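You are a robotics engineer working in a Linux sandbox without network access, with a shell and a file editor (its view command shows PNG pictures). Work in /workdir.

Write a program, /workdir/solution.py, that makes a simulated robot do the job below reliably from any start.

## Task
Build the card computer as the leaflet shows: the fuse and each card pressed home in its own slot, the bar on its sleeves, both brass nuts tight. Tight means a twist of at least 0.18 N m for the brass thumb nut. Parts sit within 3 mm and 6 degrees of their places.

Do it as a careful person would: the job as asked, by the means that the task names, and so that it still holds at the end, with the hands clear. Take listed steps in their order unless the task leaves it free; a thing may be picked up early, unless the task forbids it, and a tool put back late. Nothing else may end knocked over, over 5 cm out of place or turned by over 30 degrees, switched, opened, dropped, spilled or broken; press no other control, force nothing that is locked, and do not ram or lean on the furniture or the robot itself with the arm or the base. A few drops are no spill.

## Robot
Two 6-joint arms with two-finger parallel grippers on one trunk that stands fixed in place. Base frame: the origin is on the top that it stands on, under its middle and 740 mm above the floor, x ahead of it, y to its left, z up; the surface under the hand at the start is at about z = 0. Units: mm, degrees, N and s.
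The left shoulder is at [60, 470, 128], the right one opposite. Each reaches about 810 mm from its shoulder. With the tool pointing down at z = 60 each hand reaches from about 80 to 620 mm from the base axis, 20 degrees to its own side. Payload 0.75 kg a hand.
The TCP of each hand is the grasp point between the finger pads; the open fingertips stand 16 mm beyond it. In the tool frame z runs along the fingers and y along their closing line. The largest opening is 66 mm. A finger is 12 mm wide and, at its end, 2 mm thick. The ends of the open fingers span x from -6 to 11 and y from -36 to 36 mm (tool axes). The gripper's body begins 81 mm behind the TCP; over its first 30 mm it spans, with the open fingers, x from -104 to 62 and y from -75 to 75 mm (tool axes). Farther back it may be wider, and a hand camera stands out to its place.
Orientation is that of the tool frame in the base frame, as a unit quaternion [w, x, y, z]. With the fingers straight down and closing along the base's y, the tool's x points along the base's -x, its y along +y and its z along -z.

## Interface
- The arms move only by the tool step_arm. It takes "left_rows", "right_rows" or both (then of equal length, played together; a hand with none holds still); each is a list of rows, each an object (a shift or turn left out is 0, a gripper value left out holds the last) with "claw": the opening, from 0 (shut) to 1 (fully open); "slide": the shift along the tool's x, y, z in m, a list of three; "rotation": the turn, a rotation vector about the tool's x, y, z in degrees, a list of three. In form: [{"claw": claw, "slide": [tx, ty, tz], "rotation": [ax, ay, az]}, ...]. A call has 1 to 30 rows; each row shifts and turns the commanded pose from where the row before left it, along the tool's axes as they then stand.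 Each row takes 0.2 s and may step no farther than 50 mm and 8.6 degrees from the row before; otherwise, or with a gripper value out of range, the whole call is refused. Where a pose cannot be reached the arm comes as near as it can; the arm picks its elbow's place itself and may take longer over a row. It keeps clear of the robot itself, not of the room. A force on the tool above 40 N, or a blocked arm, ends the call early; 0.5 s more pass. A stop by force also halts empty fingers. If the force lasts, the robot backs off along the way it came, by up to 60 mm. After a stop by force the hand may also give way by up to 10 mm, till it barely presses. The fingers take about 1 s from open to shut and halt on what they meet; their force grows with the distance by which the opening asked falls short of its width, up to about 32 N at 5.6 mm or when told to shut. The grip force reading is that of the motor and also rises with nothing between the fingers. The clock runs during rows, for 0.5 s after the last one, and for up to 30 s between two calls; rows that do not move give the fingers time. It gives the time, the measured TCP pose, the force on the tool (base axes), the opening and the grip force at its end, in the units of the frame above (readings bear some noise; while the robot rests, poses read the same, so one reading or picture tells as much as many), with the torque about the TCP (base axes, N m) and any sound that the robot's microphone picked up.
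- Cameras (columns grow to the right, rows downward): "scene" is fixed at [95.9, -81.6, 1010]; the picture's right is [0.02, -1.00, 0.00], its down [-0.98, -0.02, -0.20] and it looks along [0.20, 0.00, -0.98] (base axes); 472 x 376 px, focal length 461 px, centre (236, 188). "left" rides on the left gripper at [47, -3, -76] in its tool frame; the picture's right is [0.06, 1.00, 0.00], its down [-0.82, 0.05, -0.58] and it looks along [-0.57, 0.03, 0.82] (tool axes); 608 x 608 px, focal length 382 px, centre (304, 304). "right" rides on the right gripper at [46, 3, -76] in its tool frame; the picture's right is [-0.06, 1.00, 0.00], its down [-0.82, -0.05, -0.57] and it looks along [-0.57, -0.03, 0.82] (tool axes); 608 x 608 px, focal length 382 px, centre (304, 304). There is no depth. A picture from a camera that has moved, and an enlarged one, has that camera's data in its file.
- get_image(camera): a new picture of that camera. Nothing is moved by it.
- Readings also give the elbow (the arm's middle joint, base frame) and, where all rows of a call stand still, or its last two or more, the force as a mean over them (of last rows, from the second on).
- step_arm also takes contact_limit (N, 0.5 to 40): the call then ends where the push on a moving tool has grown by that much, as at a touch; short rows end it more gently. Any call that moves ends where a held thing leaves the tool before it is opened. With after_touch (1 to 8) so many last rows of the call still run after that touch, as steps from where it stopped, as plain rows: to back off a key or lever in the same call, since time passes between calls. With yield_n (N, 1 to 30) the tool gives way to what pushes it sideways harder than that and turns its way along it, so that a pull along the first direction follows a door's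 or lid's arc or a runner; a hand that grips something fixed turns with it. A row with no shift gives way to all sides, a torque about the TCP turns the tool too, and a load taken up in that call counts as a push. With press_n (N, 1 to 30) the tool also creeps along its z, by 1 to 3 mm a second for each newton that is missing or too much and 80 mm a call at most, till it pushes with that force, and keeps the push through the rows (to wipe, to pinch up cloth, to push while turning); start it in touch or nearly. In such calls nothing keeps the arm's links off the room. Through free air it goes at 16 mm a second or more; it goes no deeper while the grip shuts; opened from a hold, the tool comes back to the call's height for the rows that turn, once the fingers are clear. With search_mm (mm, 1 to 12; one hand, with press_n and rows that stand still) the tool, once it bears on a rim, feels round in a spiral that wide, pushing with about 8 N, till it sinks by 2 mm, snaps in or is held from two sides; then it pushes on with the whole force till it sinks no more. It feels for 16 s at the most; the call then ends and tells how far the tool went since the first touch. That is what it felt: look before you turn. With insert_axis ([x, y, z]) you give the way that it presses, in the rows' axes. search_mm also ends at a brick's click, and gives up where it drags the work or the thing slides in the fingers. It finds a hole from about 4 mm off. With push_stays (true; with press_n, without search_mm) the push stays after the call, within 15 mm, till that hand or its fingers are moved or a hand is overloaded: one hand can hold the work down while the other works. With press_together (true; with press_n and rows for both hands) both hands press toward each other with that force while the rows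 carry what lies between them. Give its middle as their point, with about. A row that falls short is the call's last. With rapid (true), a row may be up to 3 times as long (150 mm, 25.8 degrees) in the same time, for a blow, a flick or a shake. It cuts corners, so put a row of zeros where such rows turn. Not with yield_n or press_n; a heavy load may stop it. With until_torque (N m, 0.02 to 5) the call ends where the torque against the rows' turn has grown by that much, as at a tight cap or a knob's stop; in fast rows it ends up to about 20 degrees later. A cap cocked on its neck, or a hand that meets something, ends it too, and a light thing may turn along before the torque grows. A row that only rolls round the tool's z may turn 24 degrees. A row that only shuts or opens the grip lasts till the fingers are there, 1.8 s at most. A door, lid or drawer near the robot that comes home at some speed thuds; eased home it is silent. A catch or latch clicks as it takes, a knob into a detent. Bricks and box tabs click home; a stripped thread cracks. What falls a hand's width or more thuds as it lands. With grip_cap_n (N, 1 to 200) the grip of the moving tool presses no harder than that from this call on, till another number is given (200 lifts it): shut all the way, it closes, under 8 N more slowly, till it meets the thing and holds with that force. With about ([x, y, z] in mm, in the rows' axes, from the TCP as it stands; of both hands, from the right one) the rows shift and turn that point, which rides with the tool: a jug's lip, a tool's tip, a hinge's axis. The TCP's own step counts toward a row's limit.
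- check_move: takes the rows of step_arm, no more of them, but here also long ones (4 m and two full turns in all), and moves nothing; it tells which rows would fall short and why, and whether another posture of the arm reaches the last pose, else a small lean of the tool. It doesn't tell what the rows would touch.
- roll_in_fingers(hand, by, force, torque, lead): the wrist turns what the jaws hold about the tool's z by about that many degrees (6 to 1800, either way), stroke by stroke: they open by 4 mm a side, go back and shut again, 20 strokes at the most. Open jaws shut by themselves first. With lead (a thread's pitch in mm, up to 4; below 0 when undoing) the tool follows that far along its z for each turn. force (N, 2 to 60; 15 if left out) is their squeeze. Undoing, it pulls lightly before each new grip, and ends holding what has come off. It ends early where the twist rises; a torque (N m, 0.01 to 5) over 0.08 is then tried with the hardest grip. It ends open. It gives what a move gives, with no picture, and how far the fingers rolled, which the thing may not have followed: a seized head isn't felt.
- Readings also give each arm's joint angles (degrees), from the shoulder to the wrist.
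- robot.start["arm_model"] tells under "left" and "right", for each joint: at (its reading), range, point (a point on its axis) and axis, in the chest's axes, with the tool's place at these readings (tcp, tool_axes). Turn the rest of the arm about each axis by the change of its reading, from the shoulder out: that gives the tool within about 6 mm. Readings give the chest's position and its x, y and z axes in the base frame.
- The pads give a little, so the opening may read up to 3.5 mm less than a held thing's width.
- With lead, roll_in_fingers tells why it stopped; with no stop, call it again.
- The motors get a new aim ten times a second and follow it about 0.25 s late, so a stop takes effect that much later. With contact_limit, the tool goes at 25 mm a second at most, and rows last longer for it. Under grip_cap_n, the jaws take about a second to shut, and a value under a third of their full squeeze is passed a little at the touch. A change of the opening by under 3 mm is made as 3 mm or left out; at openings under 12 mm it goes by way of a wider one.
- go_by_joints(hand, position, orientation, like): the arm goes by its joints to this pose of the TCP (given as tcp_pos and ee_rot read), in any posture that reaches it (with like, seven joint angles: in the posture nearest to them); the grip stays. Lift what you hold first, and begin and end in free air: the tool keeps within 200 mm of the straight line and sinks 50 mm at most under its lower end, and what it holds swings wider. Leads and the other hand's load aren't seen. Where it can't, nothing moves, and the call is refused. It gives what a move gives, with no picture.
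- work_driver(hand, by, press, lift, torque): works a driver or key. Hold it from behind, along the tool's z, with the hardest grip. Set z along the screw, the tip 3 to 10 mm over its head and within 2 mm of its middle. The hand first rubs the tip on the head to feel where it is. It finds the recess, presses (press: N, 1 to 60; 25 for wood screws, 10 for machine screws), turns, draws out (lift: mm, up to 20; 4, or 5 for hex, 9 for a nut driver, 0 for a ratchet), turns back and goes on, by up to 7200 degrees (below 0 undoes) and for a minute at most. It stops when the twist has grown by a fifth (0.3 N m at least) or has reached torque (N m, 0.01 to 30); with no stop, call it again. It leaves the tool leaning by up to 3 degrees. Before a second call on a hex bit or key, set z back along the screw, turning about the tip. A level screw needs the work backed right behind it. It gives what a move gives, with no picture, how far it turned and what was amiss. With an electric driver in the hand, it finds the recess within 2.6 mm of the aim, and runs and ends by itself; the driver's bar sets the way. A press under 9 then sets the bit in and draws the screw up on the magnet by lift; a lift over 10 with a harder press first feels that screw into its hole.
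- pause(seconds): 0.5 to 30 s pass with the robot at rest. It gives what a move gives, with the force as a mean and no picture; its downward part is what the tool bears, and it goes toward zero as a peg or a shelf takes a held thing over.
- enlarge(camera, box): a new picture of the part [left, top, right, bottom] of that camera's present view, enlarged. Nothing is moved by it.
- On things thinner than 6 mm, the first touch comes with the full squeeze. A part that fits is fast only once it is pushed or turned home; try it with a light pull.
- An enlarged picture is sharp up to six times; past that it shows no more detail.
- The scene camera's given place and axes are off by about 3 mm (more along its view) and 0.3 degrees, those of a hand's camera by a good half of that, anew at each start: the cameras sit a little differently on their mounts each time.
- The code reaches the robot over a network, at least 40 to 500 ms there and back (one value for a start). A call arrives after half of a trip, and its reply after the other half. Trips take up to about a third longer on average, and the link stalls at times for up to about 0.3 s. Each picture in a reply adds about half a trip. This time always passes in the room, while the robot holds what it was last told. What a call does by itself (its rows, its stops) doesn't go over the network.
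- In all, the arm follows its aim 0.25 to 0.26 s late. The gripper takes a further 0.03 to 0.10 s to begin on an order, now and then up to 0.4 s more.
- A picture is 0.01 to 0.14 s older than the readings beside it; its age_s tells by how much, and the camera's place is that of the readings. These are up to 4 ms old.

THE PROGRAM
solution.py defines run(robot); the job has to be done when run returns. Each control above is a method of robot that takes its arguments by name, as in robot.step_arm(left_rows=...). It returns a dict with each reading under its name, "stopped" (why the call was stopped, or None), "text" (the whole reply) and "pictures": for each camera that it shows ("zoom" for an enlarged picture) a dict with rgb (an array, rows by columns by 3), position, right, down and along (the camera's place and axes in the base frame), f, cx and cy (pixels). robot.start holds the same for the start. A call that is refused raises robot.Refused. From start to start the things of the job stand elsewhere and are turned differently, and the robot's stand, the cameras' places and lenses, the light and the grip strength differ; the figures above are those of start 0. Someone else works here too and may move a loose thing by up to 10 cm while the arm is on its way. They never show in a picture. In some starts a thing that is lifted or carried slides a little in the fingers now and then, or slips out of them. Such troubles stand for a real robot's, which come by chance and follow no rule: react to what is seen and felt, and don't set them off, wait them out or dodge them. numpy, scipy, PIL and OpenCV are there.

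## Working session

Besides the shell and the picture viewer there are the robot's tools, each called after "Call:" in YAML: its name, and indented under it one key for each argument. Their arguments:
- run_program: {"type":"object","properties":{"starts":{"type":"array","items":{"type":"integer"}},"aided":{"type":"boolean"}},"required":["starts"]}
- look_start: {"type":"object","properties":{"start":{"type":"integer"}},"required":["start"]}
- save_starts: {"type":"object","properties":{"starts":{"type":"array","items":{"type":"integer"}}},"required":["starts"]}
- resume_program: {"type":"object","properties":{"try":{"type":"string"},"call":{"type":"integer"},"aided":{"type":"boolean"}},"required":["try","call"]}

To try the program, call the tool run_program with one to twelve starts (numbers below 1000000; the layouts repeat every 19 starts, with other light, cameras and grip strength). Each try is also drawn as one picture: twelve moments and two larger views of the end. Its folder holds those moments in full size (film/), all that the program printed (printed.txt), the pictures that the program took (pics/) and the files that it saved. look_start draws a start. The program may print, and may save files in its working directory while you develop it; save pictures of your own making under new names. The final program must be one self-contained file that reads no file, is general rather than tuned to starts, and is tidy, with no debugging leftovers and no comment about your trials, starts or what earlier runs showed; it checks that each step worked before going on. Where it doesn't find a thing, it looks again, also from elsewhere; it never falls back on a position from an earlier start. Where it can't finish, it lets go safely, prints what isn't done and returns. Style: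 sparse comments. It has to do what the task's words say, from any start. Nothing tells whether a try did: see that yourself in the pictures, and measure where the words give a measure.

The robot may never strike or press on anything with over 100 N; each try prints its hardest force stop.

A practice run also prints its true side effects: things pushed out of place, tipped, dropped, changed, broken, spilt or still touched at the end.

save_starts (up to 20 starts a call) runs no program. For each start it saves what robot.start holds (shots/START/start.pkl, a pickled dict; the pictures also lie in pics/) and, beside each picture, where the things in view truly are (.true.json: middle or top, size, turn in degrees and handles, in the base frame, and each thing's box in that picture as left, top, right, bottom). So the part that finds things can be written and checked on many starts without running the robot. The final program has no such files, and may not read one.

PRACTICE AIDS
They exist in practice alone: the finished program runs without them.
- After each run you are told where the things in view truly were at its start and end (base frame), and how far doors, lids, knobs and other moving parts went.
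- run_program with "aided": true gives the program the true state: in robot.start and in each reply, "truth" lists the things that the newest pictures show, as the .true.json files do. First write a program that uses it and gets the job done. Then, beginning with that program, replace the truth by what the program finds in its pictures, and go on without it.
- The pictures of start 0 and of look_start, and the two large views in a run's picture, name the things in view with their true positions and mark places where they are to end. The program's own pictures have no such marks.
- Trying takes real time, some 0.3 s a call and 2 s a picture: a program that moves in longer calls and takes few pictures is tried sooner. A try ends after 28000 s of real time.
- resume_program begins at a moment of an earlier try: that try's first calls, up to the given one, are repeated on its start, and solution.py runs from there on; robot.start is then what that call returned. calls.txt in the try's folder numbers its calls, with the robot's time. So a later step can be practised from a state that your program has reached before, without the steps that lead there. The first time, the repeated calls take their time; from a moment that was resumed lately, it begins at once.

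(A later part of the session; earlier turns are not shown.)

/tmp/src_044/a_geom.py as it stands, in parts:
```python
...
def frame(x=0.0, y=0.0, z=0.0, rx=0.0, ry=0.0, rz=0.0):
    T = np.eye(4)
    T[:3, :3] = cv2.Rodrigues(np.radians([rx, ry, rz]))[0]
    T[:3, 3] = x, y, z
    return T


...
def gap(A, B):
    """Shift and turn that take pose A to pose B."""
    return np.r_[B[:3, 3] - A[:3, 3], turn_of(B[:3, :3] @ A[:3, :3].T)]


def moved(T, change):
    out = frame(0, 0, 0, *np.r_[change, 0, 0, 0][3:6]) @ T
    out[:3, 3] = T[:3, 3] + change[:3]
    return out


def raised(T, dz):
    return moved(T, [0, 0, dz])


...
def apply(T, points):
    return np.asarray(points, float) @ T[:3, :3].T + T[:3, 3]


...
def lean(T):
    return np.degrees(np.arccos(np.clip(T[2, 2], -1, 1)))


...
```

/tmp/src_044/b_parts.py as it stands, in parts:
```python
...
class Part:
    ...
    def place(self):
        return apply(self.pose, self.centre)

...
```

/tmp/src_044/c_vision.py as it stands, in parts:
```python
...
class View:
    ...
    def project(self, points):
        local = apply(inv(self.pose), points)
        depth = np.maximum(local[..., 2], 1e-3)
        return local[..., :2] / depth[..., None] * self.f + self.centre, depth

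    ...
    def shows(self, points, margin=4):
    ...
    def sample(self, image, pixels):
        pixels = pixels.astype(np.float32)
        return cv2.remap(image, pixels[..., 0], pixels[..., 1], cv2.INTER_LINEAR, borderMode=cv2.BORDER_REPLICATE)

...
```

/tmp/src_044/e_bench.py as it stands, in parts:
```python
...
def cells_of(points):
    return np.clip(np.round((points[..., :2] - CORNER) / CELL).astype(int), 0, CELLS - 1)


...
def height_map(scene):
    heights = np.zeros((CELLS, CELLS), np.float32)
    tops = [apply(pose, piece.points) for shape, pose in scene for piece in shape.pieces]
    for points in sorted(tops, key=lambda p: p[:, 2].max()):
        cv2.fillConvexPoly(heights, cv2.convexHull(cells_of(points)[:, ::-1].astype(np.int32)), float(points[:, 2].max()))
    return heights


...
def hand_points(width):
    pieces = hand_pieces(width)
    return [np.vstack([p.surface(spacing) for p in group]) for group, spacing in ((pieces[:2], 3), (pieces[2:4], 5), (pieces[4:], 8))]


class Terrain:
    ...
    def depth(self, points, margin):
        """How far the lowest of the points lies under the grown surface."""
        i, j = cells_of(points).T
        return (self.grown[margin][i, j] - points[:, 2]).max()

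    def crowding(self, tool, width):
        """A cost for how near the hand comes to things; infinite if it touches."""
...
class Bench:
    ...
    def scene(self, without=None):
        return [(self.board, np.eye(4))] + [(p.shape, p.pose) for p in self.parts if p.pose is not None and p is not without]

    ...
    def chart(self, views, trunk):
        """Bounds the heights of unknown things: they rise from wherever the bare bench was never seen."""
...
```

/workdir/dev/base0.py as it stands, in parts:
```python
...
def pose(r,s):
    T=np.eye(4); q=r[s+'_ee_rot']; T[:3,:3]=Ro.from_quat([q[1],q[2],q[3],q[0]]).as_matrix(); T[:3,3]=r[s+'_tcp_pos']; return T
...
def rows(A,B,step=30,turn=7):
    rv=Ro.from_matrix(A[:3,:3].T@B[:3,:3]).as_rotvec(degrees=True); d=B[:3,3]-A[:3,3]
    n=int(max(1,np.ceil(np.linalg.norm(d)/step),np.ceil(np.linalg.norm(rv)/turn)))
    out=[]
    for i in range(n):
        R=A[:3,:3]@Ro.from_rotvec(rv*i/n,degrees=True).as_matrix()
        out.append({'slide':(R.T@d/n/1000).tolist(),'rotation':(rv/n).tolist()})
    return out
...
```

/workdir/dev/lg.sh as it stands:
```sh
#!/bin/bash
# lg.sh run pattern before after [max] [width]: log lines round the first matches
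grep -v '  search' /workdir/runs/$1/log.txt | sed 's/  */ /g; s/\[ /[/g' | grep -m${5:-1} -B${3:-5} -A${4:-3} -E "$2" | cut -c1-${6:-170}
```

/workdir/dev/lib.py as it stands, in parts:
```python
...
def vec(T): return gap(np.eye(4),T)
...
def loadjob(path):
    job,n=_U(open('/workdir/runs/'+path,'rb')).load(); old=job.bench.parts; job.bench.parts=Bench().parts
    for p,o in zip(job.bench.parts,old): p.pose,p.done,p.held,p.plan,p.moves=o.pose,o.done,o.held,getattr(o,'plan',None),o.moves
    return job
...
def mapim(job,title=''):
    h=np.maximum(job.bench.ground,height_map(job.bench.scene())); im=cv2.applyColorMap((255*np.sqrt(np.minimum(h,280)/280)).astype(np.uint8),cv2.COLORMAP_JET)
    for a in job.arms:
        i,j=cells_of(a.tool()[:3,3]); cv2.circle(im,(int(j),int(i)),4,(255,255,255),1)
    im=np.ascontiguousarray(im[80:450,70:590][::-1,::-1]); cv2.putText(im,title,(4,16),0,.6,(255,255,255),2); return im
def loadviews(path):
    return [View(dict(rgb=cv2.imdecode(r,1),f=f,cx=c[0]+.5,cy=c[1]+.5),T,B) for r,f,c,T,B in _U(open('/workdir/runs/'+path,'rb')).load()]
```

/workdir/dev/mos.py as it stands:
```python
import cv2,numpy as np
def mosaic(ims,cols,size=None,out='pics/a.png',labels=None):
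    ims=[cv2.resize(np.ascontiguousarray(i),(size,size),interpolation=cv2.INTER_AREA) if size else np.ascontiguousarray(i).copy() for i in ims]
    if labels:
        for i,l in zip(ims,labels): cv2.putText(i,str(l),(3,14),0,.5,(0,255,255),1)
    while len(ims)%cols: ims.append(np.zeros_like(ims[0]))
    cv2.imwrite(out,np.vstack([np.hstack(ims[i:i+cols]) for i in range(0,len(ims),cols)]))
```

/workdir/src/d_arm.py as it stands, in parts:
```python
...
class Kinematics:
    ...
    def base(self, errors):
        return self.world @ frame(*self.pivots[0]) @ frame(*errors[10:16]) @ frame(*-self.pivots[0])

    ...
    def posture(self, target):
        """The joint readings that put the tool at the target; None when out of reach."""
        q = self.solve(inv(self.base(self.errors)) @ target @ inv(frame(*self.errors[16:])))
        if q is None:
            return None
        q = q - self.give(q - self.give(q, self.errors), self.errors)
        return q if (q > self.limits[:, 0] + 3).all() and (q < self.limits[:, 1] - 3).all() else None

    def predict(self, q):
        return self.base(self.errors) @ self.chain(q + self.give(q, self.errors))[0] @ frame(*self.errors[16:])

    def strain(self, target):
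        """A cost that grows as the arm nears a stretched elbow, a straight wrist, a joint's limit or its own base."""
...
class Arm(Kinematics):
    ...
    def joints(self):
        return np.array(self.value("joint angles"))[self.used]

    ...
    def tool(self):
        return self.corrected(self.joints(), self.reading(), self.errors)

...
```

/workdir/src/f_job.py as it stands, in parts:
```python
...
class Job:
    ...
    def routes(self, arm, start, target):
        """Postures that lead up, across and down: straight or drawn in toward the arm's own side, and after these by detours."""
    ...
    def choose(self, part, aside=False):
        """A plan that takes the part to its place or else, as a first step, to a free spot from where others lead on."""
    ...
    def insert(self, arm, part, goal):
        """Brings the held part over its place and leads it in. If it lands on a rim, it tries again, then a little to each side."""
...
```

Call:
run_program:
  starts: [0,1,2,3,4,5,6,7,8,9]

```text
start 0: the program ran to its end; ended at 601 s after 293 calls; force stops 0; side effects: none; picture: runs/045_start0/film.png
truly, at the start (base frame, mm): holding bar middle [342.0, -220.0, 18.0], turned -92.0 degrees; spacer sleeve middle [456.0, 163.0, 46.0], turned 95.0 degrees; spacer sleeve middle [459.0, 117.0, 46.0], turned 95.0 degrees; processor card middle [327.0, 99.0, 44.0], turned -80.0 degrees; memory card middle [232.0, 83.0, 44.0], turned -80.0 degrees; program card middle [390.0, 110.0, 44.0], turned -80.0 degrees; video card middle [264.0, 88.0, 44.0], turned -80.0 degrees; sound card middle [359.0, 105.0, 44.0], turned -80.0 degrees; serial card middle [296.0, 94.0, 44.0], turned -80.0 degrees; green blade fuse middle [402.0, -17.0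, 5.0], turned 1.0 degrees; brass thumb nut middle [102.0, -83.0, 7.0], turned -34.0 degrees; brass thumb nut middle [203.0, -318.0, 7.0], turned 169.0 degrees; pink card holder middle [312.0, 97.0, 18.0], turned -80.0 degrees; black thumb nut middle [335.0, 255.0, 79.0], turned -90.0 degrees; pink peg holder middle [460.0, 113.0, 13.0], turned -85.0 degrees; pink bar rest middle [342.0, -220.0, 7.0], turned -92.0 degrees
truly, at the end (base frame, mm): holding bar middle [342.0, -220.0, 18.0], turned -92.0 degrees; spacer sleeve middle [456.0, 163.0, 46.0], turned 95.0 degrees; spacer sleeve middle [459.0, 117.0, 46.0], turned 95.0 degrees; processor card middle [327.0, 99.0, 44.0], turned -80.0 degrees; memory card middle [232.0, 83.0, 44.0], turned -80.0 degrees; program card middle [390.0, 110.0, 44.0], turned -80.0 degrees; video card middle [264.0, 88.0, 44.0], turned -80.0 degrees; sound card middle [359.0, 105.0, 44.0], turned -80.0 degrees; serial card middle [296.0, 94.0, 44.0], turned -80.0 degrees; green blade fuse middle [402.0, -17.0, 5.0], turned 1.0 degrees; brass thumb nut middle [102.0, -83.0, 7.0], turned -34.0 degrees; brass thumb nut middle [452.0, -98.0, 111.0], turned 81.0 degrees; computer leaflet middle [645.0, -141.0, 133.0], turned -90.0 degrees; pink peg holder middle [460.0, 113.0, 13.0], turned -85.0 degrees; pink bar rest middle [342.0, -220.0, 7.0], turned -92.0 degrees; black thumb nut middle [335.0, 255.0, 79.0], turned -90.0 degrees
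Trouble: dropped.
Trouble: no clear way for the right arm.
Trouble: the right arm cannot rise.

start 1: the program ran to its end; ended at 323 s after 159 calls; force stops 0; side effects: none; picture: runs/045_start1/film.png
truly, at the start (base frame, mm): holding bar middle [282.0, -267.0, 18.0], turned -89.0 degrees; spacer sleeve middle [382.0, 119.0, 46.0], turned 74.0 degrees; spacer sleeve middle [369.0, 74.0, 46.0], turned 74.0 degrees; processor card middle [231.0, 17.0, 44.0], turned -92.0 degrees; memory card middle [135.0, 20.0, 44.0], turned -92.0 degrees; program card middle [295.0, 14.0, 44.0], turned -92.0 degrees; video card middle [167.0, 19.0, 44.0], turned -92.0 degrees; sound card middle [263.0, 15.0, 44.0], turned -92.0 degrees; serial card middle [199.0, 18.0, 44.0], turned -92.0 degrees; green blade fuse middle [444.0, -149.0, 4.0], turned -174.0 degrees; brass thumb nut middle [420.0, -356.0, 7.0], turned 129.0 degrees; brass thumb nut middle [236.0, -366.0, 7.0], turned 38.0 degrees; black thumb nut middle [285.0, 321.0, 79.0], turned -90.0 degrees; red scrap tray middle [355.0, 432.0, 14.0], turned -90.0 degrees; pink bar rest middle [282.0, -267.0, 7.0], turned -89.0 degrees; burnt regulator module middle [240.0, 412.0, 29.0], turned -90.0 degrees
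truly, at the end (base frame, mm): holding bar middle [282.0, -267.0, 18.0], turned -89.0 degrees; spacer sleeve middle [382.0, 119.0, 46.0], turned 74.0 degrees; spacer sleeve middle [369.0, 74.0, 46.0], turned 74.0 degrees; processor card middle [231.0, 17.0, 44.0], turned -92.0 degrees; memory card middle [135.0, 20.0, 44.0], turned -92.0 degrees; program card middle [295.0, 14.0, 44.0], turned -92.0 degrees; video card middle [167.0, 19.0, 44.0], turned -92.0 degrees; sound card middle [263.0, 15.0, 44.0], turned -92.0 degrees; serial card middle [199.0, 18.0, 44.0], turned -92.0 degrees; green blade fuse middle [178.0, -190.0, 30.0], turned 90.0 degrees; brass thumb nut middle [420.0, -356.0, 7.0], turned 129.0 degrees; brass thumb nut middle [236.0, -366.0, 7.0], turned 38.0 degrees; pink bar rest middle [282.0, -267.0, 7.0], turned -89.0 degrees; pink card holder middle [216.0, 17.0, 18.0], turned -92.0 degrees; black thumb nut middle [285.0, 205.0, 79.0], turned -90.0 degrees; pink peg holder middle [368.0, 70.0, 13.0], turned -106.0 degrees
Trouble: dropped.

start 2: the program ran to its end; ended at 327 s after 163 calls; force stops 0; side effects: none; picture: runs/045_start2/film.png
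truly, at the start (base frame, mm): holding bar middle [286.0, -262.0, 18.0], turned -98.0 degrees; spacer sleeve middle [436.0, 133.0, 46.0], turned 79.0 degrees; spacer sleeve middle [427.0, 88.0, 46.0], turned 79.0 degrees; processor card middle [289.0, 90.0, 44.0], turned -102.0 degrees; memory card middle [195.0, 110.0, 44.0], turned -102.0 degrees; program card middle [352.0, 78.0, 44.0], turned -102.0 degrees; video card middle [226.0, 103.0, 44.0], turned -102.0 degrees; sound card middle [320.0, 84.0, 44.0], turned -102.0 degrees; serial card middle [258.0, 97.0, 44.0], turned -102.0 degrees; green blade fuse middle [217.0, -183.0, 4.0], turned 0.0 degrees; brass thumb nut middle [134.0, -161.0, 7.0], turned 100.0 degrees; brass thumb nut middle [161.0, -51.0, 7.0], turned -51.0 degrees; black thumb nut middle [335.0, 371.0, 79.0], turned -90.0 degrees; burnt regulator module middle [290.0, 462.0, 29.0], turned -90.0 degrees; red scrap tray middle [405.0, 483.0, 14.0], turned -90.0 degrees; pink bar rest middle [286.0, -262.0, 7.0], turned -98.0 degrees
truly, at the end (base frame, mm): holding bar middle [286.0, -262.0, 18.0], turned -98.0 degrees; spacer sleeve middle [427.0, 88.0, 46.0], turned 79.0 degrees; processor card middle [289.0, 90.0, 44.0], turned -102.0 degrees; memory card middle [195.0, 110.0, 44.0], turned -102.0 degrees; program card middle [352.0, 78.0, 44.0], turned -102.0 degrees; video card middle [226.0, 103.0, 44.0], turned -102.0 degrees; sound card middle [320.0, 84.0, 44.0], turned -102.0 degrees; serial card middle [258.0, 97.0, 44.0], turned -102.0 degrees; green blade fuse middle [228.0, -140.0, 30.0], turned 90.0 degrees; brass thumb nut middle [134.0, -161.0, 7.0], turned 100.0 degrees; brass thumb nut middle [161.0, -51.0, 7.0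], turned -51.0 degrees; pink card holder middle [274.0, 93.0, 18.0], turned -102.0 degrees; pink bar rest middle [286.0, -262.0, 7.0], turned -98.0 degrees; pink peg holder middle [426.0, 84.0, 13.0], turned -101.0 degrees; black thumb nut middle [335.0, 255.0, 79.0], turned -90.0 degrees; power supply cover middle [335.0, 313.0, 53.0], turned -90.0 degrees
Trouble: dropped.

start 3: the program ran to its end; ended at 322 s after 160 calls; force stops 0; side effects: none; picture: runs/045_start3/film.png
truly, at the start (base frame, mm): holding bar middle [265.0, -229.0, 18.0], turned -101.0 degrees; spacer sleeve middle [440.0, 161.0, 46.0], turned 107.0 degrees; spacer sleeve middle [454.0, 117.0, 46.0], turned 107.0 degrees; processor card middle [315.0, 86.0, 44.0], turned -94.0 degrees; memory card middle [219.0, 93.0, 44.0], turned -94.0 degrees; program card middle [379.0, 81.0, 44.0], turned -94.0 degrees; video card middle [251.0, 91.0, 44.0], turned -94.0 degrees; sound card middle [347.0, 84.0, 44.0], turned -94.0 degrees; serial card middle [283.0, 89.0, 44.0], turned -94.0 degrees; green blade fuse middle [470.0, 225.0, 4.0], turned 41.0 degrees; brass thumb nut middle [427.0, -343.0, 7.0], turned -11.0 degrees; brass thumb nut middle [362.0, -336.0, 7.0], turned 25.0 degrees; black thumb nut middle [335.0, 255.0, 79.0], turned -90.0 degrees; power supply cover middle [335.0, 313.0, 53.0], turned -90.0 degrees; pink card holder middle [300.0, 87.0, 18.0], turned -94.0 degrees; black thumb nut middle [335.0, 371.0, 79.0], turned -90.0 degrees
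truly, at the end (base frame, mm): holding bar middle [265.0, -229.0, 18.0], turned -101.0 degrees; spacer sleeve middle [441.0, 161.0, 46.0], turned 107.0 degrees; spacer sleeve middle [452.0, -97.0, 50.0], turned -50.0 degrees; processor card middle [315.0, 86.0, 44.0], turned -94.0 degrees; memory card middle [219.0, 93.0, 44.0], turned -94.0 degrees; program card middle [379.0, 81.0, 44.0], turned -94.0 degrees; video card middle [251.0, 91.0, 44.0], turned -94.0 degrees; sound card middle [347.0, 84.0, 44.0], turned -94.0 degrees; serial card middle [283.0, 89.0, 44.0], turned -94.0 degrees; green blade fuse middle [470.0, 225.0, 4.0], turned 41.0 degrees; brass thumb nut middle [427.0, -343.0, 7.0], turned -11.0 degrees; brass thumb nut middle [362.0, -336.0, 7.0], turned 25.0 degrees; computer leaflet middle [652.0, -101.0, 133.0], turned -83.0 degrees; black thumb nut middle [335.0, 255.0, 79.0], turned -90.0 degrees; pink peg holder middle [455.0, 113.0, 13.0], turned -73.0 degrees; pink card holder middle [300.0, 87.0, 18.0], turned -94.0 degrees
Trouble: dropped.

start 4: the program ran to its end; ended at 303 s after 170 calls; force stops 0; side effects: none; picture: runs/045_start4/film.png
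truly, at the start (base frame, mm): holding bar middle [291.0, -296.0, 18.0], turned -93.0 degrees; spacer sleeve middle [399.0, 63.0, 46.0], turned 92.0 degrees; spacer sleeve middle [401.0, 18.0, 46.0], turned 92.0 degrees; processor card middle [286.0, 27.0, 44.0], turned -90.0 degrees; memory card middle [190.0, 26.0, 44.0], turned -90.0 degrees; program card middle [350.0, 27.0, 44.0], turned -90.0 degrees; video card middle [222.0, 26.0, 44.0], turned -90.0 degrees; sound card middle [318.0, 27.0, 44.0], turned -90.0 degrees; serial card middle [254.0, 26.0, 44.0], turned -90.0 degrees; green blade fuse middle [96.0, -46.0, 4.0], turned 127.0 degrees; brass thumb nut middle [82.0, -187.0, 7.0], turned -146.0 degrees; brass thumb nut middle [141.0, -370.0, 7.0], turned 73.0 degrees; pink card holder middle [271.0, 27.0, 18.0], turned -90.0 degrees; black thumb nut middle [285.0, 205.0, 79.0], turned -90.0 degrees; pink peg holder middle [401.0, 14.0, 13.0], turned -88.0 degrees; power supply cover middle [285.0, 263.0, 53.0], turned -90.0 degrees
truly, at the end (base frame, mm): holding bar middle [291.0, -296.0, 18.0], turned -93.0 degrees; spacer sleeve middle [399.0, 63.0, 46.0], turned 92.0 degrees; spacer sleeve middle [401.0, 18.0, 46.0], turned 92.0 degrees; processor card middle [286.0, 27.0, 44.0], turned -90.0 degrees; memory card middle [190.0, 26.0, 44.0], turned -90.0 degrees; program card middle [350.0, 27.0, 44.0], turned -90.0 degrees; video card middle [222.0, 26.0, 44.0], turned -90.0 degrees; sound card middle [318.0, 27.0, 44.0], turned -90.0 degrees; serial card middle [254.0, 26.0, 44.0], turned -90.0 degrees; green blade fuse middle [96.0, -46.0, 4.0], turned 127.0 degrees; brass thumb nut middle [81.0, -178.0, 7.0], turned 78.0 degrees;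 brass thumb nut middle [402.0, -147.0, 111.0], turned 69.0 degrees; computer leaflet middle [538.0, -177.0, 133.0], turned -89.0 degrees; pink peg holder middle [401.0, 14.0, 13.0], turned -88.0 degrees; black thumb nut middle [285.0, 205.0, 79.0], turned -90.0 degrees; pink bar rest middle [291.0, -296.0, 7.0], turned -93.0 degrees
Trouble: dropped.

start 5: the program ran to its end; ended at 285 s after 160 calls; force stops 0; side effects: none; picture: runs/045_start5/film.png
truly, at the start (base frame, mm): holding bar middle [188.0, -288.0, 18.0], turned -97.0 degrees; spacer sleeve middle [346.0, 112.0, 46.0], turned 89.0 degrees; spacer sleeve middle [345.0, 66.0, 46.0], turned 89.0 degrees; processor card middle [212.0, 14.0, 44.0], turned -88.0 degrees; memory card middle [116.0, 10.0, 44.0], turned -88.0 degrees; program card middle [276.0, 16.0, 44.0], turned -88.0 degrees; video card middle [148.0, 11.0, 44.0], turned -88.0 degrees; sound card middle [244.0, 15.0, 44.0], turned -88.0 degrees; serial card middle [180.0, 13.0, 44.0], turned -88.0 degrees; green blade fuse middle [195.0, 113.0, 4.0], turned 161.0 degrees; brass thumb nut middle [15.0, -331.0, 7.0], turned -169.0 degrees; brass thumb nut middle [84.0, -167.0, 7.0], turned -34.0 degrees; pink peg holder middle [345.0, 62.0, 13.0], turned -91.0 degrees; black thumb nut middle [235.0, 205.0, 79.0], turned -90.0 degrees; computer leaflet middle [521.0, -206.0, 133.0], turned -100.0 degrees; pink bar rest middle [188.0, -288.0, 7.0], turned -97.0 degrees
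truly, at the end (base frame, mm): holding bar middle [188.0, -288.0, 18.0], turned -97.0 degrees; spacer sleeve middle [346.0, 112.0, 46.0], turned 89.0 degrees; spacer sleeve middle [345.0, 66.0, 46.0], turned 89.0 degrees; processor card middle [212.0, 14.0, 44.0], turned -88.0 degrees; memory card middle [116.0, 10.0, 44.0], turned -88.0 degrees; program card middle [276.0, 16.0, 44.0], turned -88.0 degrees; video card middle [148.0, 11.0, 44.0], turned -88.0 degrees; sound card middle [244.0, 15.0, 44.0], turned -88.0 degrees; serial card middle [180.0, 13.0, 44.0], turned -88.0 degrees; green blade fuse middle [195.0, 113.0, 4.0], turned 161.0 degrees; brass thumb nut middle [352.0, -147.0, 111.0], turned -126.0 degrees; brass thumb nut middle [84.0, -167.0, 7.0], turned -34.0 degrees; computer leaflet middle [521.0, -206.0, 133.0], turned -100.0 degrees; pink peg holder middle [345.0, 62.0, 13.0], turned -91.0 degrees; black thumb nut middle [235.0, 205.0, 79.0], turned -90.0 degrees; pink bar rest middle [188.0, -288.0, 7.0], turned -97.0 degrees
Trouble: dropped.

start 6: the program ran to its end; ended at 341 s after 168 calls; force stops 0; side effects: none; picture: runs/045_start6/film.png
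truly, at the start (base frame, mm): holding bar middle [348.0, -238.0, 18.0], turned -82.0 degrees; spacer sleeve middle [427.0, 133.0, 46.0], turned 108.0 degrees; spacer sleeve middle [441.0, 89.0, 46.0], turned 108.0 degrees; processor card middle [274.0, 55.0, 44.0], turned -88.0 degrees; memory card middle [178.0, 52.0, 44.0], turned -88.0 degrees; program card middle [338.0, 57.0, 44.0], turned -88.0 degrees; video card middle [210.0, 53.0, 44.0], turned -88.0 degrees; sound card middle [306.0, 56.0, 44.0], turned -88.0 degrees; serial card middle [242.0, 54.0, 44.0], turned -88.0 degrees; green blade fuse middle [108.0, 91.0, 4.0], turned 2.0 degrees; brass thumb nut middle [140.0, -132.0, 7.0], turned -163.0 degrees; brass thumb nut middle [224.0, -307.0, 7.0], turned 0.0 degrees; black thumb nut middle [335.0, 255.0, 79.0], turned -90.0 degrees; pink bar rest middle [348.0, -238.0, 7.0], turned -82.0 degrees; pink card holder middle [259.0, 54.0, 18.0], turned -88.0 degrees; pink peg holder middle [443.0, 85.0, 13.0], turned -72.0 degrees
truly, at the end (base frame, mm): holding bar middle [348.0, -238.0, 18.0], turned -82.0 degrees; spacer sleeve middle [441.0, 89.0, 46.0], turned 108.0 degrees; processor card middle [274.0, 55.0, 44.0], turned -88.0 degrees; memory card middle [178.0, 52.0, 44.0], turned -88.0 degrees; program card middle [338.0, 57.0, 44.0], turned -88.0 degrees; video card middle [210.0, 53.0, 44.0], turned -88.0 degrees; sound card middle [306.0, 56.0, 44.0], turned -88.0 degrees; serial card middle [242.0, 54.0, 44.0], turned -88.0 degrees; green blade fuse middle [228.0, -140.0, 30.0], turned 90.0 degrees; brass thumb nut middle [140.0, -132.0, 7.0], turned -163.0 degrees; brass thumb nut middle [224.0, -307.0, 7.0], turned 0.0 degrees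; pink card holder middle [259.0, 54.0, 18.0], turned -88.0 degrees; pink bar rest middle [348.0, -238.0, 7.0], turned -82.0 degrees; black thumb nut middle [335.0, 255.0, 79.0], turned -90.0 degrees; pink peg holder middle [443.0, 85.0, 13.0], turned -72.0 degrees; power supply cover middle [335.0, 313.0, 53.0], turned -90.0 degrees
Trouble: dropped.

start 7: the program ran to its end; ended at 240 s after 123 calls; force stops 0; side effects: none; picture: runs/045_start7/film.png
truly, at the start (base frame, mm): holding bar middle [352.0, -353.0, 18.0], turned -97.0 degrees; spacer sleeve middle [393.0, -12.0, 46.0], turned 112.0 degrees; processor card middle [231.0, -32.0, 44.0], turned -86.0 degrees; memory card middle [135.0, -39.0, 44.0], turned -86.0 degrees; program card middle [294.0, -28.0, 44.0], turned -86.0 degrees; video card middle [167.0, -37.0, 44.0], turned -86.0 degrees; sound card middle [263.0, -30.0, 44.0], turned -86.0 degrees; serial card middle [199.0, -34.0, 44.0], turned -86.0 degrees; green blade fuse middle [542.0, -28.0, 4.0], turned -160.0 degrees; brass thumb nut middle [128.0, -186.0, 7.0], turned 82.0 degrees; brass thumb nut middle [133.0, -352.0, 7.0], turned 138.0 degrees; burnt regulator module middle [290.0, 363.0, 29.0], turned -90.0 degrees; black thumb nut middle [335.0, 271.0, 79.0], turned -90.0 degrees; pink module holder middle [285.0, 366.0, 11.0], turned -90.0 degrees; pink bar rest middle [352.0, -353.0, 7.0], turned -97.0 degrees; red scrap tray middle [405.0, 383.0, 14.0], turned -90.0 degrees
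truly, at the end (base frame, mm): holding bar middle [352.0, -353.0, 18.0], turned -97.0 degrees; spacer sleeve middle [376.0, 31.0, 46.0], turned 112.0 degrees; spacer sleeve middle [393.0, -12.0, 46.0], turned 112.0 degrees; processor card middle [231.0, -32.0, 44.0], turned -86.0 degrees; program card middle [294.0, -28.0, 44.0], turned -86.0 degrees; sound card middle [263.0, -30.0, 44.0], turned -86.0 degrees; green blade fuse middle [542.0, -28.0, 4.0], turned -160.0 degrees; brass thumb nut middle [452.0, -197.0, 111.0], turned 12.0 degrees; brass thumb nut middle [155.0, -250.0, 7.0], turned -146.0 degrees; black thumb nut middle [335.0, 155.0, 79.0], turned -90.0 degrees; computer leaflet middle [640.0, -290.0, 133.0], turned -88.0 degrees; pink peg holder middle [395.0, -16.0, 13.0], turned -68.0 degrees; pink bar rest middle [352.0, -353.0, 7.0], turned -97.0 degrees; power supply cover middle [335.0, 213.0, 53.0], turned -90.0 degrees; black thumb nut middle [335.0, 271.0, 79.0], turned -90.0 degrees; pink card holder middle [216.0, -33.0, 18.0], turned -86.0 degrees
Trouble: dropped.

start 8: the program ran to its end; ended at 342 s after 166 calls; force stops 0; side effects: none; picture: runs/045_start8/film.png
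truly, at the start (base frame, mm): holding bar middle [263.0, -217.0, 18.0], turned -91.0 degrees; spacer sleeve middle [464.0, 154.0, 46.0], turned 96.0 degrees; spacer sleeve middle [470.0, 109.0, 46.0], turned 96.0 degrees; processor card middle [336.0, 74.0, 44.0], turned -86.0 degrees; memory card middle [240.0, 68.0, 44.0], turned -86.0 degrees; program card middle [400.0, 78.0, 44.0], turned -86.0 degrees; video card middle [272.0, 70.0, 44.0], turned -86.0 degrees; sound card middle [368.0, 76.0, 44.0], turned -86.0 degrees; serial card middle [304.0, 72.0, 44.0], turned -86.0 degrees; green blade fuse middle [110.0, -21.0, 4.0], turned 118.0 degrees; brass thumb nut middle [167.0, -321.0, 7.0], turned -83.0 degrees; brass thumb nut middle [367.0, -296.0, 7.0], turned -103.0 degrees; pink card holder middle [321.0, 73.0, 18.0], turned -86.0 degrees; black thumb nut middle [335.0, 255.0, 79.0], turned -90.0 degrees; pink peg holder middle [470.0, 105.0, 13.0], turned -84.0 degrees; pink bar rest middle [263.0, -217.0, 7.0], turned -91.0 degrees
truly, at the end (base frame, mm): holding bar middle [263.0, -217.0, 18.0], turned -91.0 degrees; spacer sleeve middle [464.0, 154.0, 46.0], turned 96.0 degrees; spacer sleeve middle [470.0, 109.0, 46.0], turned 96.0 degrees; processor card middle [336.0, 74.0, 44.0], turned -86.0 degrees; memory card middle [240.0, 68.0, 44.0], turned -86.0 degrees; program card middle [400.0, 78.0, 44.0], turned -86.0 degrees; video card middle [272.0, 70.0, 44.0], turned -86.0 degrees; sound card middle [368.0, 76.0, 44.0], turned -86.0 degrees; serial card middle [304.0, 72.0, 44.0], turned -86.0 degrees; green blade fuse middle [110.0, -21.0, 4.0], turned 118.0 degrees; brass thumb nut middle [167.0, -321.0, 7.0], turned -83.0 degrees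; brass thumb nut middle [452.0, -97.0, 111.0], turned -20.0 degrees; computer leaflet middle [635.0, -110.0, 133.0], turned -97.0 degrees; pink peg holder middle [470.0, 105.0, 13.0], turned -84.0 degrees; black thumb nut middle [335.0, 255.0, 79.0], turned -90.0 degrees; pink card holder middle [321.0, 73.0, 18.0], turned -86.0 degrees
Trouble: dropped.

start 9: the program ran to its end; ended at 626 s after 254 calls; force stops 0; side effects: none; picture: runs/045_start9/film.png
truly, at the start (base frame, mm): holding bar middle [325.0, -229.0, 18.0], turned -88.0 degrees; spacer sleeve middle [422.0, 175.0, 46.0], turned 92.0 degrees; spacer sleeve middle [423.0, 129.0, 46.0], turned 92.0 degrees; processor card middle [232.0, 50.0, 44.0], turned -89.0 degrees; memory card middle [136.0, 48.0, 44.0], turned -89.0 degrees; program card middle [296.0, 51.0, 44.0], turned -89.0 degrees; video card middle [168.0, 49.0, 44.0], turned -89.0 degrees; sound card middle [264.0, 51.0, 44.0], turned -89.0 degrees; serial card middle [200.0, 49.0, 44.0], turned -89.0 degrees; green blade fuse middle [395.0, -188.0, 5.0], turned 111.0 degrees; brass thumb nut middle [278.0, -319.0, 7.0], turned 110.0 degrees; brass thumb nut middle [80.0, -206.0, 7.0], turned 149.0 degrees; black thumb nut middle [335.0, 255.0, 79.0], turned -90.0 degrees; pink peg holder middle [423.0, 125.0, 13.0], turned -88.0 degrees; pink card holder middle [217.0, 50.0, 18.0], turned -89.0 degrees; power supply cover middle [335.0, 313.0, 53.0], turned -90.0 degrees
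truly, at the end (base frame, mm): holding bar middle [325.0, -229.0, 18.0], turned -88.0 degrees; spacer sleeve middle [422.0, 175.0, 46.0], turned 92.0 degrees; spacer sleeve middle [423.0, 129.0, 46.0], turned 92.0 degrees; processor card middle [232.0, 50.0, 44.0], turned -89.0 degrees; memory card middle [136.0, 48.0, 44.0], turned -89.0 degrees; program card middle [296.0, 51.0, 44.0], turned -89.0 degrees; video card middle [168.0, 49.0, 44.0], turned -89.0 degrees; sound card middle [264.0, 51.0, 44.0], turned -89.0 degrees; serial card middle [200.0, 49.0, 44.0], turned -89.0 degrees; green blade fuse middle [228.0, -139.0, 30.0], turned 90.0 degrees; brass thumb nut middle [278.0, -319.0, 7.0], turned 110.0 degrees; brass thumb nut middle [80.0, -206.0, 7.0], turned 149.0 degrees; pink bar rest middle [325.0, -229.0, 7.0], turned -88.0 degrees; pink card holder middle [217.0, 50.0, 18.0], turned -89.0 degrees; pink peg holder middle [423.0, 125.0, 13.0], turned -88.0 degrees; black thumb nut middle [335.0, 255.0, 79.0], turned -90.0 degrees
Trouble: the fuse is out of reach.
Trouble: the fuse is out of reach.
Trouble: the fuse is out of reach.
Trouble: dropped.
```

```bash
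cd /workdir; for s in 0 1 2 3 4 5 6 7 8 9; do echo "$s: $(grep -E "DROP|hunt|RECOV|TROUBLE" runs/045_start$s/log.txt | sed 's/  */ /g; s/array//; s/\[ /[/g' | cut -d' ' -f3- | cut -c1-62 | tr '\n' '|')"; done; dev/lg.sh 045_start0 "no clear way" 6 1 1 170;  dev/lg.sh 045_start0 "cannot rise" 7 1 1 200
```

```text
0: DROP nut [-89.7 -170.4 175.5 -0. 0.3 0.7]|TROUBLE in travel dropped|hunt nut 29s kept (([-238., 15., 8.]), 2)|hunt nut 30s kept (([-117., -214., 8.]), 5)|TROUBLE in travel no clear way for the right arm|hunt nut 9s new (([-238., 14., 9.]), 1)|hunt nut 9s new (([-116., -214., 5.]), 179)|TROUBLE in travel the right arm cannot rise|hunt nut 8s new (([-50., -182., 4.]), 179)|hunt nut 8s kept (([-239., 15., 7.]), 3)|RECOVERED|
1: DROP fuse [-4.6 -185.4 80.4 47. 81.1 -46.4]|TROUBLE in travel dropped|hunt fuse 31s kept (([10., -164., 6.]), 91)|RECOVERED|
2: DROP fuse [-135.4 -91.3 98.9 54.6 62.5 -63.1]|TROUBLE in travel dropped|hunt fuse 9s kept (([-131., -97., 3.]), 91)|RECOVERED|
3: DROP sleeve [116.3 22.7 124.6 -4.5 2. -55.5]|TROUBLE in travel dropped|hunt sleeve 10s new (([117., 22., 50.]), 179)|hunt sleeve 24s new (([100., 257., 46.]), 0)|RECOVERED|
4: DROP nut [-191.8 -24.8 151.8 0.5 -0.3 -3. ]|TROUBLE in travel dropped|hunt nut 34s kept (([-209., -29., 7.]), 3)|hunt nut 29s kept (([-149., -223., 7.]), 2)|RECOVERED|
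5: DROP nut [-134.4 -159.7 69.6 0.8 0.2 -31.1]|TROUBLE in travel dropped|hunt nut 26s kept (([-126., -205., 7.]), 1)|hunt nut 10s kept (([-156., -19., 7.]), 0)|RECOVERED|
6: DROP fuse [90.6 -292.2 54.7 -11.4 88.6 12. ]|TROUBLE in travel dropped|hunt fuse 26s kept (([76., -332., 7.]), 91)|RECOVERED|
7: DROP nut [-184.6 -52.4 26. 0.1 -0.5 70.9]|TROUBLE in travel dropped|hunt nut 32s kept (([-212., 12., 8.]), 1)|hunt nut 24s kept (([-185., -51., 7.]), 2)|RECOVERED|
8: DROP nut [111.7 -30.3 159.4 0.6 -1. 12.3]|TROUBLE in travel dropped|hunt nut 11s kept (([-173., -224., 9.]), 1)|hunt nut 21s kept (([112., -30., 19.]), 6)|RECOVERED|
9: TROUBLE in fetch the fuse is out of reach|TROUBLE in fetch the fuse is out of reach|hunt fuse 8s kept (([60., -88., 5.]), 78)|TROUBLE in fetch the fuse is out of reach|hunt fuse 8s kept (([59., -89., 7.]), 83)|DROP fuse [-29.8 -231.8 52.8 -21.3 85.6 20.8]|TROUBLE in travel dropped|hunt fuse 7s new (([-20., -231., 5.]), 91)|RECOVERED|
[53 106s] SURVEY
[83 159s] hunt nut 29s kept (array([-238., 15., 8.]), 2)
[83 159s] hunt nut 30s kept (array([-117., -214., 8.]), 5)
[83 159s] found vid[-77 185 73] sou[17 201 73] ser[-46 191 73] pro[-14 197 73] mem[-109 181 73] pro[48 208 74] fus[64 74 4] sle[115 260 46] sle[125 221 46] bar[2 -122 18]
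[83 159s] FETCH nut
[83 159s] plan nut 4.07 right True pick [86. 17.3 108.8 -3.5 51.7 -4.5] lean 2 put [44.3 39.8 50.5 -1.3 88.1 -2.5] lean 0 
[84 185s] TROUBLE in travel no clear way for the right arm
[84 185s] LET GO nut False
[120 288s] locate right False [0. 0. 0. -0. -0. -0.]
[120 288s] confirm True 0.82 moved [-0.1 0.7 -0.3 -0. -0.7 -0. ] at [-115.5 -213.4 12.8 -169. -60. -1.2]
[129 300s] lower 8 [-0.1 0.2 -2.1 0.1 -0.5 0.6] left 2.1 F 35/3 30/2 27/3 20/2 17/7 17/16 17/13 17/11 [-0.4 -5.1]
[130 302s] claw 0 24.10 32.10
[133 306s] lift 3 [-1.3 -0.5 12.3 -0.4 0.3 1. ]
[133 306s] SET DOWN nut [92.1 -241.7 11.9 66.4 -86.6 -100.8]
[134 308s] STOP stopped in row 3 (right hand): the held thing left the tool; the commanded pose is now the measured one
[134 308s] TROUBLE in travel the right arm cannot rise
[134 308s] LET GO nut False
```

```bash
cd /workdir/dev; cat > t30.py <<'E'
import sys; sys.path.insert(0,'/workdir/dev')
from lib import *
def crop(job,c,R=130):
    h=np.maximum(job.bench.ground,height_map(job.bench.scene())); i,j=cells_of(np.array(c,float)); r=int(R/2)
    im=cv2.applyColorMap((255*np.sqrt(np.minimum(h,120)/120)).astype(np.uint8),cv2.COLORMAP_JET)[i-r:i+r,j-r:j+r][::-1,::-1]
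    return cv2.resize(im,(390,390),interpolation=cv2.INTER_NEAREST)
def ortho(v,c,R=130):
    g=np.mgrid[R:-R:390j,R:-R:390j].transpose(1,2,0)+c[:2]; px=v.project(np.dstack([g,0*g[...,0]]))[0]
    return v.sample(v.rgb,px)[...,::-1]
if __name__=='__main__':
    job=loadjob('045_start9/job_s.pkl'); p=job.bench.parts[6]; V=loadviews('045_start9/views1.pkl'); c=p.place(); print(vec(p.pose))
    vs=sorted([v for v in V if v.shows(c[None],60).any()],key=lambda v:norm(v.pose[:2,3]-c[:2]))
    row=[crop(job,c,90)]+[ortho(v,c,90) for v in vs[:2]]
    job=loadjob('045_start0/job_s.pkl'); b=job.bench; V=loadviews('045_start0/views2.pkl'); b.chart(V,job.arms[0].base(job.arms[0].errors)[:3,3])
    cv2.imwrite('/tmp/m.jpg',np.vstack([np.hstack(row),cv2.resize(mapim(job),(1170,832))[200:800]]))
E
OMP_NUM_THREADS=1 python3 t30.py
```

```text
[ 50.43 -92.56   3.3  -13.88  80.45  18.9 ]
```

View /tmp/m.jpg

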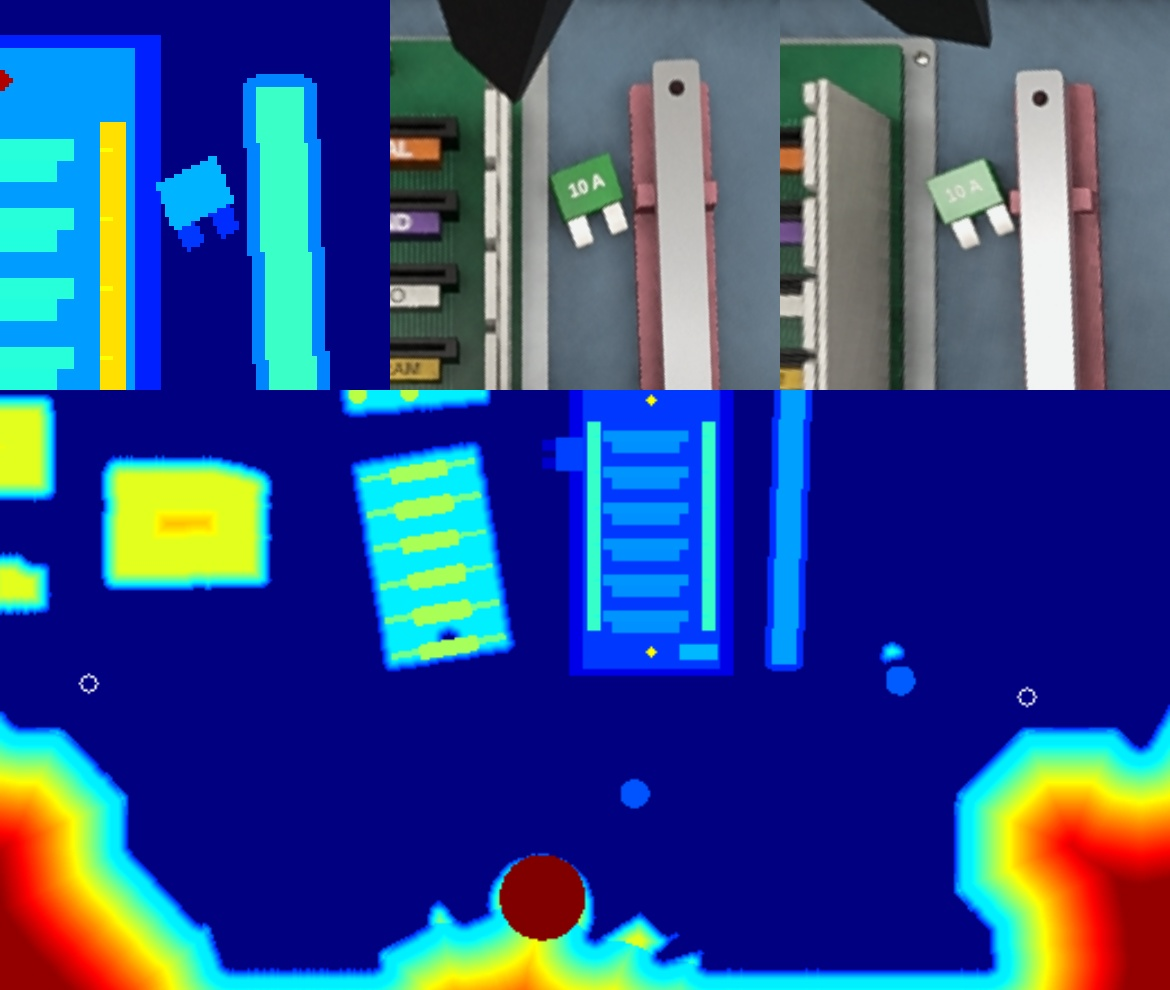

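```bash
cd /workdir/dev; cat > t31.py <<'E'
import sys; sys.path.insert(0,'/workdir/dev')
from lib import *
def why(job,p,grips=None,top=12):
    terrain=job.bench.terrain(p); rows=[]
    for arm in job.arms:
        for k,g in enumerate(grips or p.grips+p.rough_grips):
            T=p.pose@g.pose
            if T[2,2]>-0.4: continue
            s=arm.strain(T)+arm.strain(raised(T,p.pull+25)); G=[apply(T,x) for x in hand_points(round(g.opening))]
            d=[terrain.depth(x,m)+kk*m for x,m,kk in zip(G,(0,2,4),(0,.7,.7))]
            rows.append((max(d),arm.side[0],k,round(s,1),np.round(d,1),round(180-lean(T)),g.width))
    ok=[r for r in rows if r[3]<np.inf]; print(len(rows),'poses',len(ok),'reachable',sum(r[0]<=0 for r in ok),'free')
    for r in sorted(ok,key=lambda r:r[0])[:top]: print('  ',*r[1:])
if __name__=='__main__':
    job=loadjob('045_start9/job_s.pkl'); p=job.bench.parts[6]; why(job,p)
    p.pose=moved(p.pose,[0,0,1.1]); why(job,p,top=3); print(job.choose(p))
    job=loadjob('045_start0/job_s.pkl'); b=job.bench; V=loadviews('045_start0/views2.pkl'); arm=job.arms[0]; b.chart(V,arm.base(arm.errors)[:3,3])
    target=arm.predict(np.array([86,17.3,108.8,-3.5,51.7,-4.5])); t=b.terrain(b.parts[10])
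    for T in (target,raised(target,30)@frame(z=-15),raised(target,35)): print(t.crowding(T,66),t.crowding(T,40),[t.depth(apply(T,np.vstack(hand_points(w))),4) for w in (40,66)],arm.posture(T))
E
OMP_NUM_THREADS=1 python3 t31.py
```

```text
324 poses 136 reachable 0 free
   r 129 0.7 [  0.9  -0.9 -53.8] 23 33
   r 128 0.5 [  1.   -5.7 -52.9] 15 33
   r 134 0.7 [  1.  -3. -48.] 15 33
   r 133 0.5 [  2.4   1.  -53.5] 23 33
   r 130 0.8 [  2.9   3.2 -48.6] 33 33
   r 135 0.8 [  1.    4.9 -39.3] 9 33
   r 143 0.5 [  5.7  -5.6 -47. ] 9 33
   r 152 0.8 [  6.   -4.4 -31.4] 12 33
   r 142 0.4 [  6.    1.7 -34.3] 12 33
   r 132 0.4 [  7.5   5.7 -27.1] 33 33
   r 153 0.9 [  6.4   8.1 -22.8] 20 33
   r 131 0.8 [  8.6   7.9 -31.4] 42 33
324 poses 137 reachable 3 free
   r 129 0.7 [ -0.2  -2.  -54.9] 23 33
   r 128 0.5 [ -0.1  -6.8 -54. ] 15 33
   r 134 0.7 [ -0.1  -4.1 -49.1] 15 33
Plan(cost=np.float64(4.716229140031442), arm=<lib.Arm object at 0x7f89eedbc830>, grip=<lib.Grip object at 0x7f89eed53070>, start=array([[  0.13,  -0.37,   0.92,  50.43],
       [  0.08,   0.93,   0.36, -92.56],
       [ -0.99,   0.03,   0.15,   4.4 ],
       [  0.  ,   0.  ,   0.  ,   1.  ]]), goal=array([[   0.  ,   -0.5 ,    0.87,  -94.39],
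       [   0.  ,    0.87,    0.5 , -280.79],
       [  -1.  ,    0.  ,    0.  ,    4.4 ],
       [   0.  ,    0.  ,    0.  ,    1.  ]]), final=False)
2.0 2.0 [np.float64(-3.2176506022402798), np.float64(-2.762430872789178)] [ 86.    17.29 108.81  -3.46  51.68  -4.52]
2.0 2.0 [np.float64(-48.20809961166468), np.float64(-47.75287988221358)] [ 86.03  12.74 105.64  -3.29  59.39  -4.8 ]
2.0 2.0 [np.float64(-38.217650602240276), np.float64(-37.762430872789174)] [ 85.97  13.68 106.43  -3.32  57.66  -4.8 ]
```

```bash
cd /workdir/dev; cat > t32.py <<'E'
import sys; sys.path.insert(0,'/workdir/dev')
from lib import *
job=loadjob('045_start0/job_s.pkl'); b=job.bench; V=loadviews('045_start0/views2.pkl'); arm=job.arms[0]; b.chart(V,arm.base(arm.errors)[:3,3])
target=raised(arm.predict(np.array([86,17.3,108.8,-3.5,51.7,-4.5])),30)@frame(z=-15); start=arm.tool(); terrain=b.terrain(); points=np.vstack(hand_points(66))
print(vec(start),arm.joints())
for n,route in enumerate(job.routes(arm,start,target)):
    route.append(arm.posture(target)); path=[arm.predict(q) for a,b in zip(route,route[1:]) for q in np.linspace(a,b,int(norm((b-a)/[2,2,2,4,4,6]))+1)]
    aways = [min(norm(gap(T, pose)[[0, 1, 3, 4, 5]]) for pose in (start, target)) for T in path]
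    M = [4 if away < 20 else 10 if away < 55 else 20 for away in aways]
    d=[terrain.depth(apply(T,points),m)+m-4 for T,m in zip(path,M)]; k=int(np.argmax(d)); P=apply(path[k],points); i,j=cells_of(P).T; w=(terrain.grown[M[k]][i,j]-P[:,2]).argmax()
    if n%9==0: print(round(max(d)),k,len(d),M[k],path[k][:3,3],P[w],points[w])
E
OMP_NUM_THREADS=1 python3 t32.py
```

```text
[-151.26 -333.17  287.72   73.28 -162.73   -3.51] [ 15.8 -40.2 112.4   0.5 108.3 -33.9]
649 63 72 4 [-237.56   34.23  145.79] [-313.17   57.23  251.26] [ -23.62   71.75 -108.  ]
760 84 90 10 [-237.36   36.42  103.48] [-297.84   62.72  146.36] [-26.56  58.89 -44.89]
760 84 90 10 [-237.36   36.42  103.48] [-297.84   62.72  146.36] [-26.56  58.89 -44.89]
760 84 90 10 [-237.36   36.42  103.48] [-297.84   62.72  146.36] [-26.56  58.89 -44.89]
760 87 93 10 [-237.36   36.42  103.48] [-297.84   62.72  146.36] [-26.56  58.89 -44.89]
731 104 112 10 [-237.4    35.89  132.1 ] [-297.87   62.23  174.99] [-26.56  58.89 -44.89]
761 99 105 10 [-237.38   36.19  102.53] [-297.86   62.5   145.41] [-26.56  58.89 -44.89]
759 110 116 10 [-237.39   36.1   104.06] [-297.87   62.4   146.94] [-26.56  58.89 -44.89]
708 75 85 10 [-237.37   36.18  155.17] [-297.83   62.52  198.05] [-26.56  58.89 -44.89]
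```

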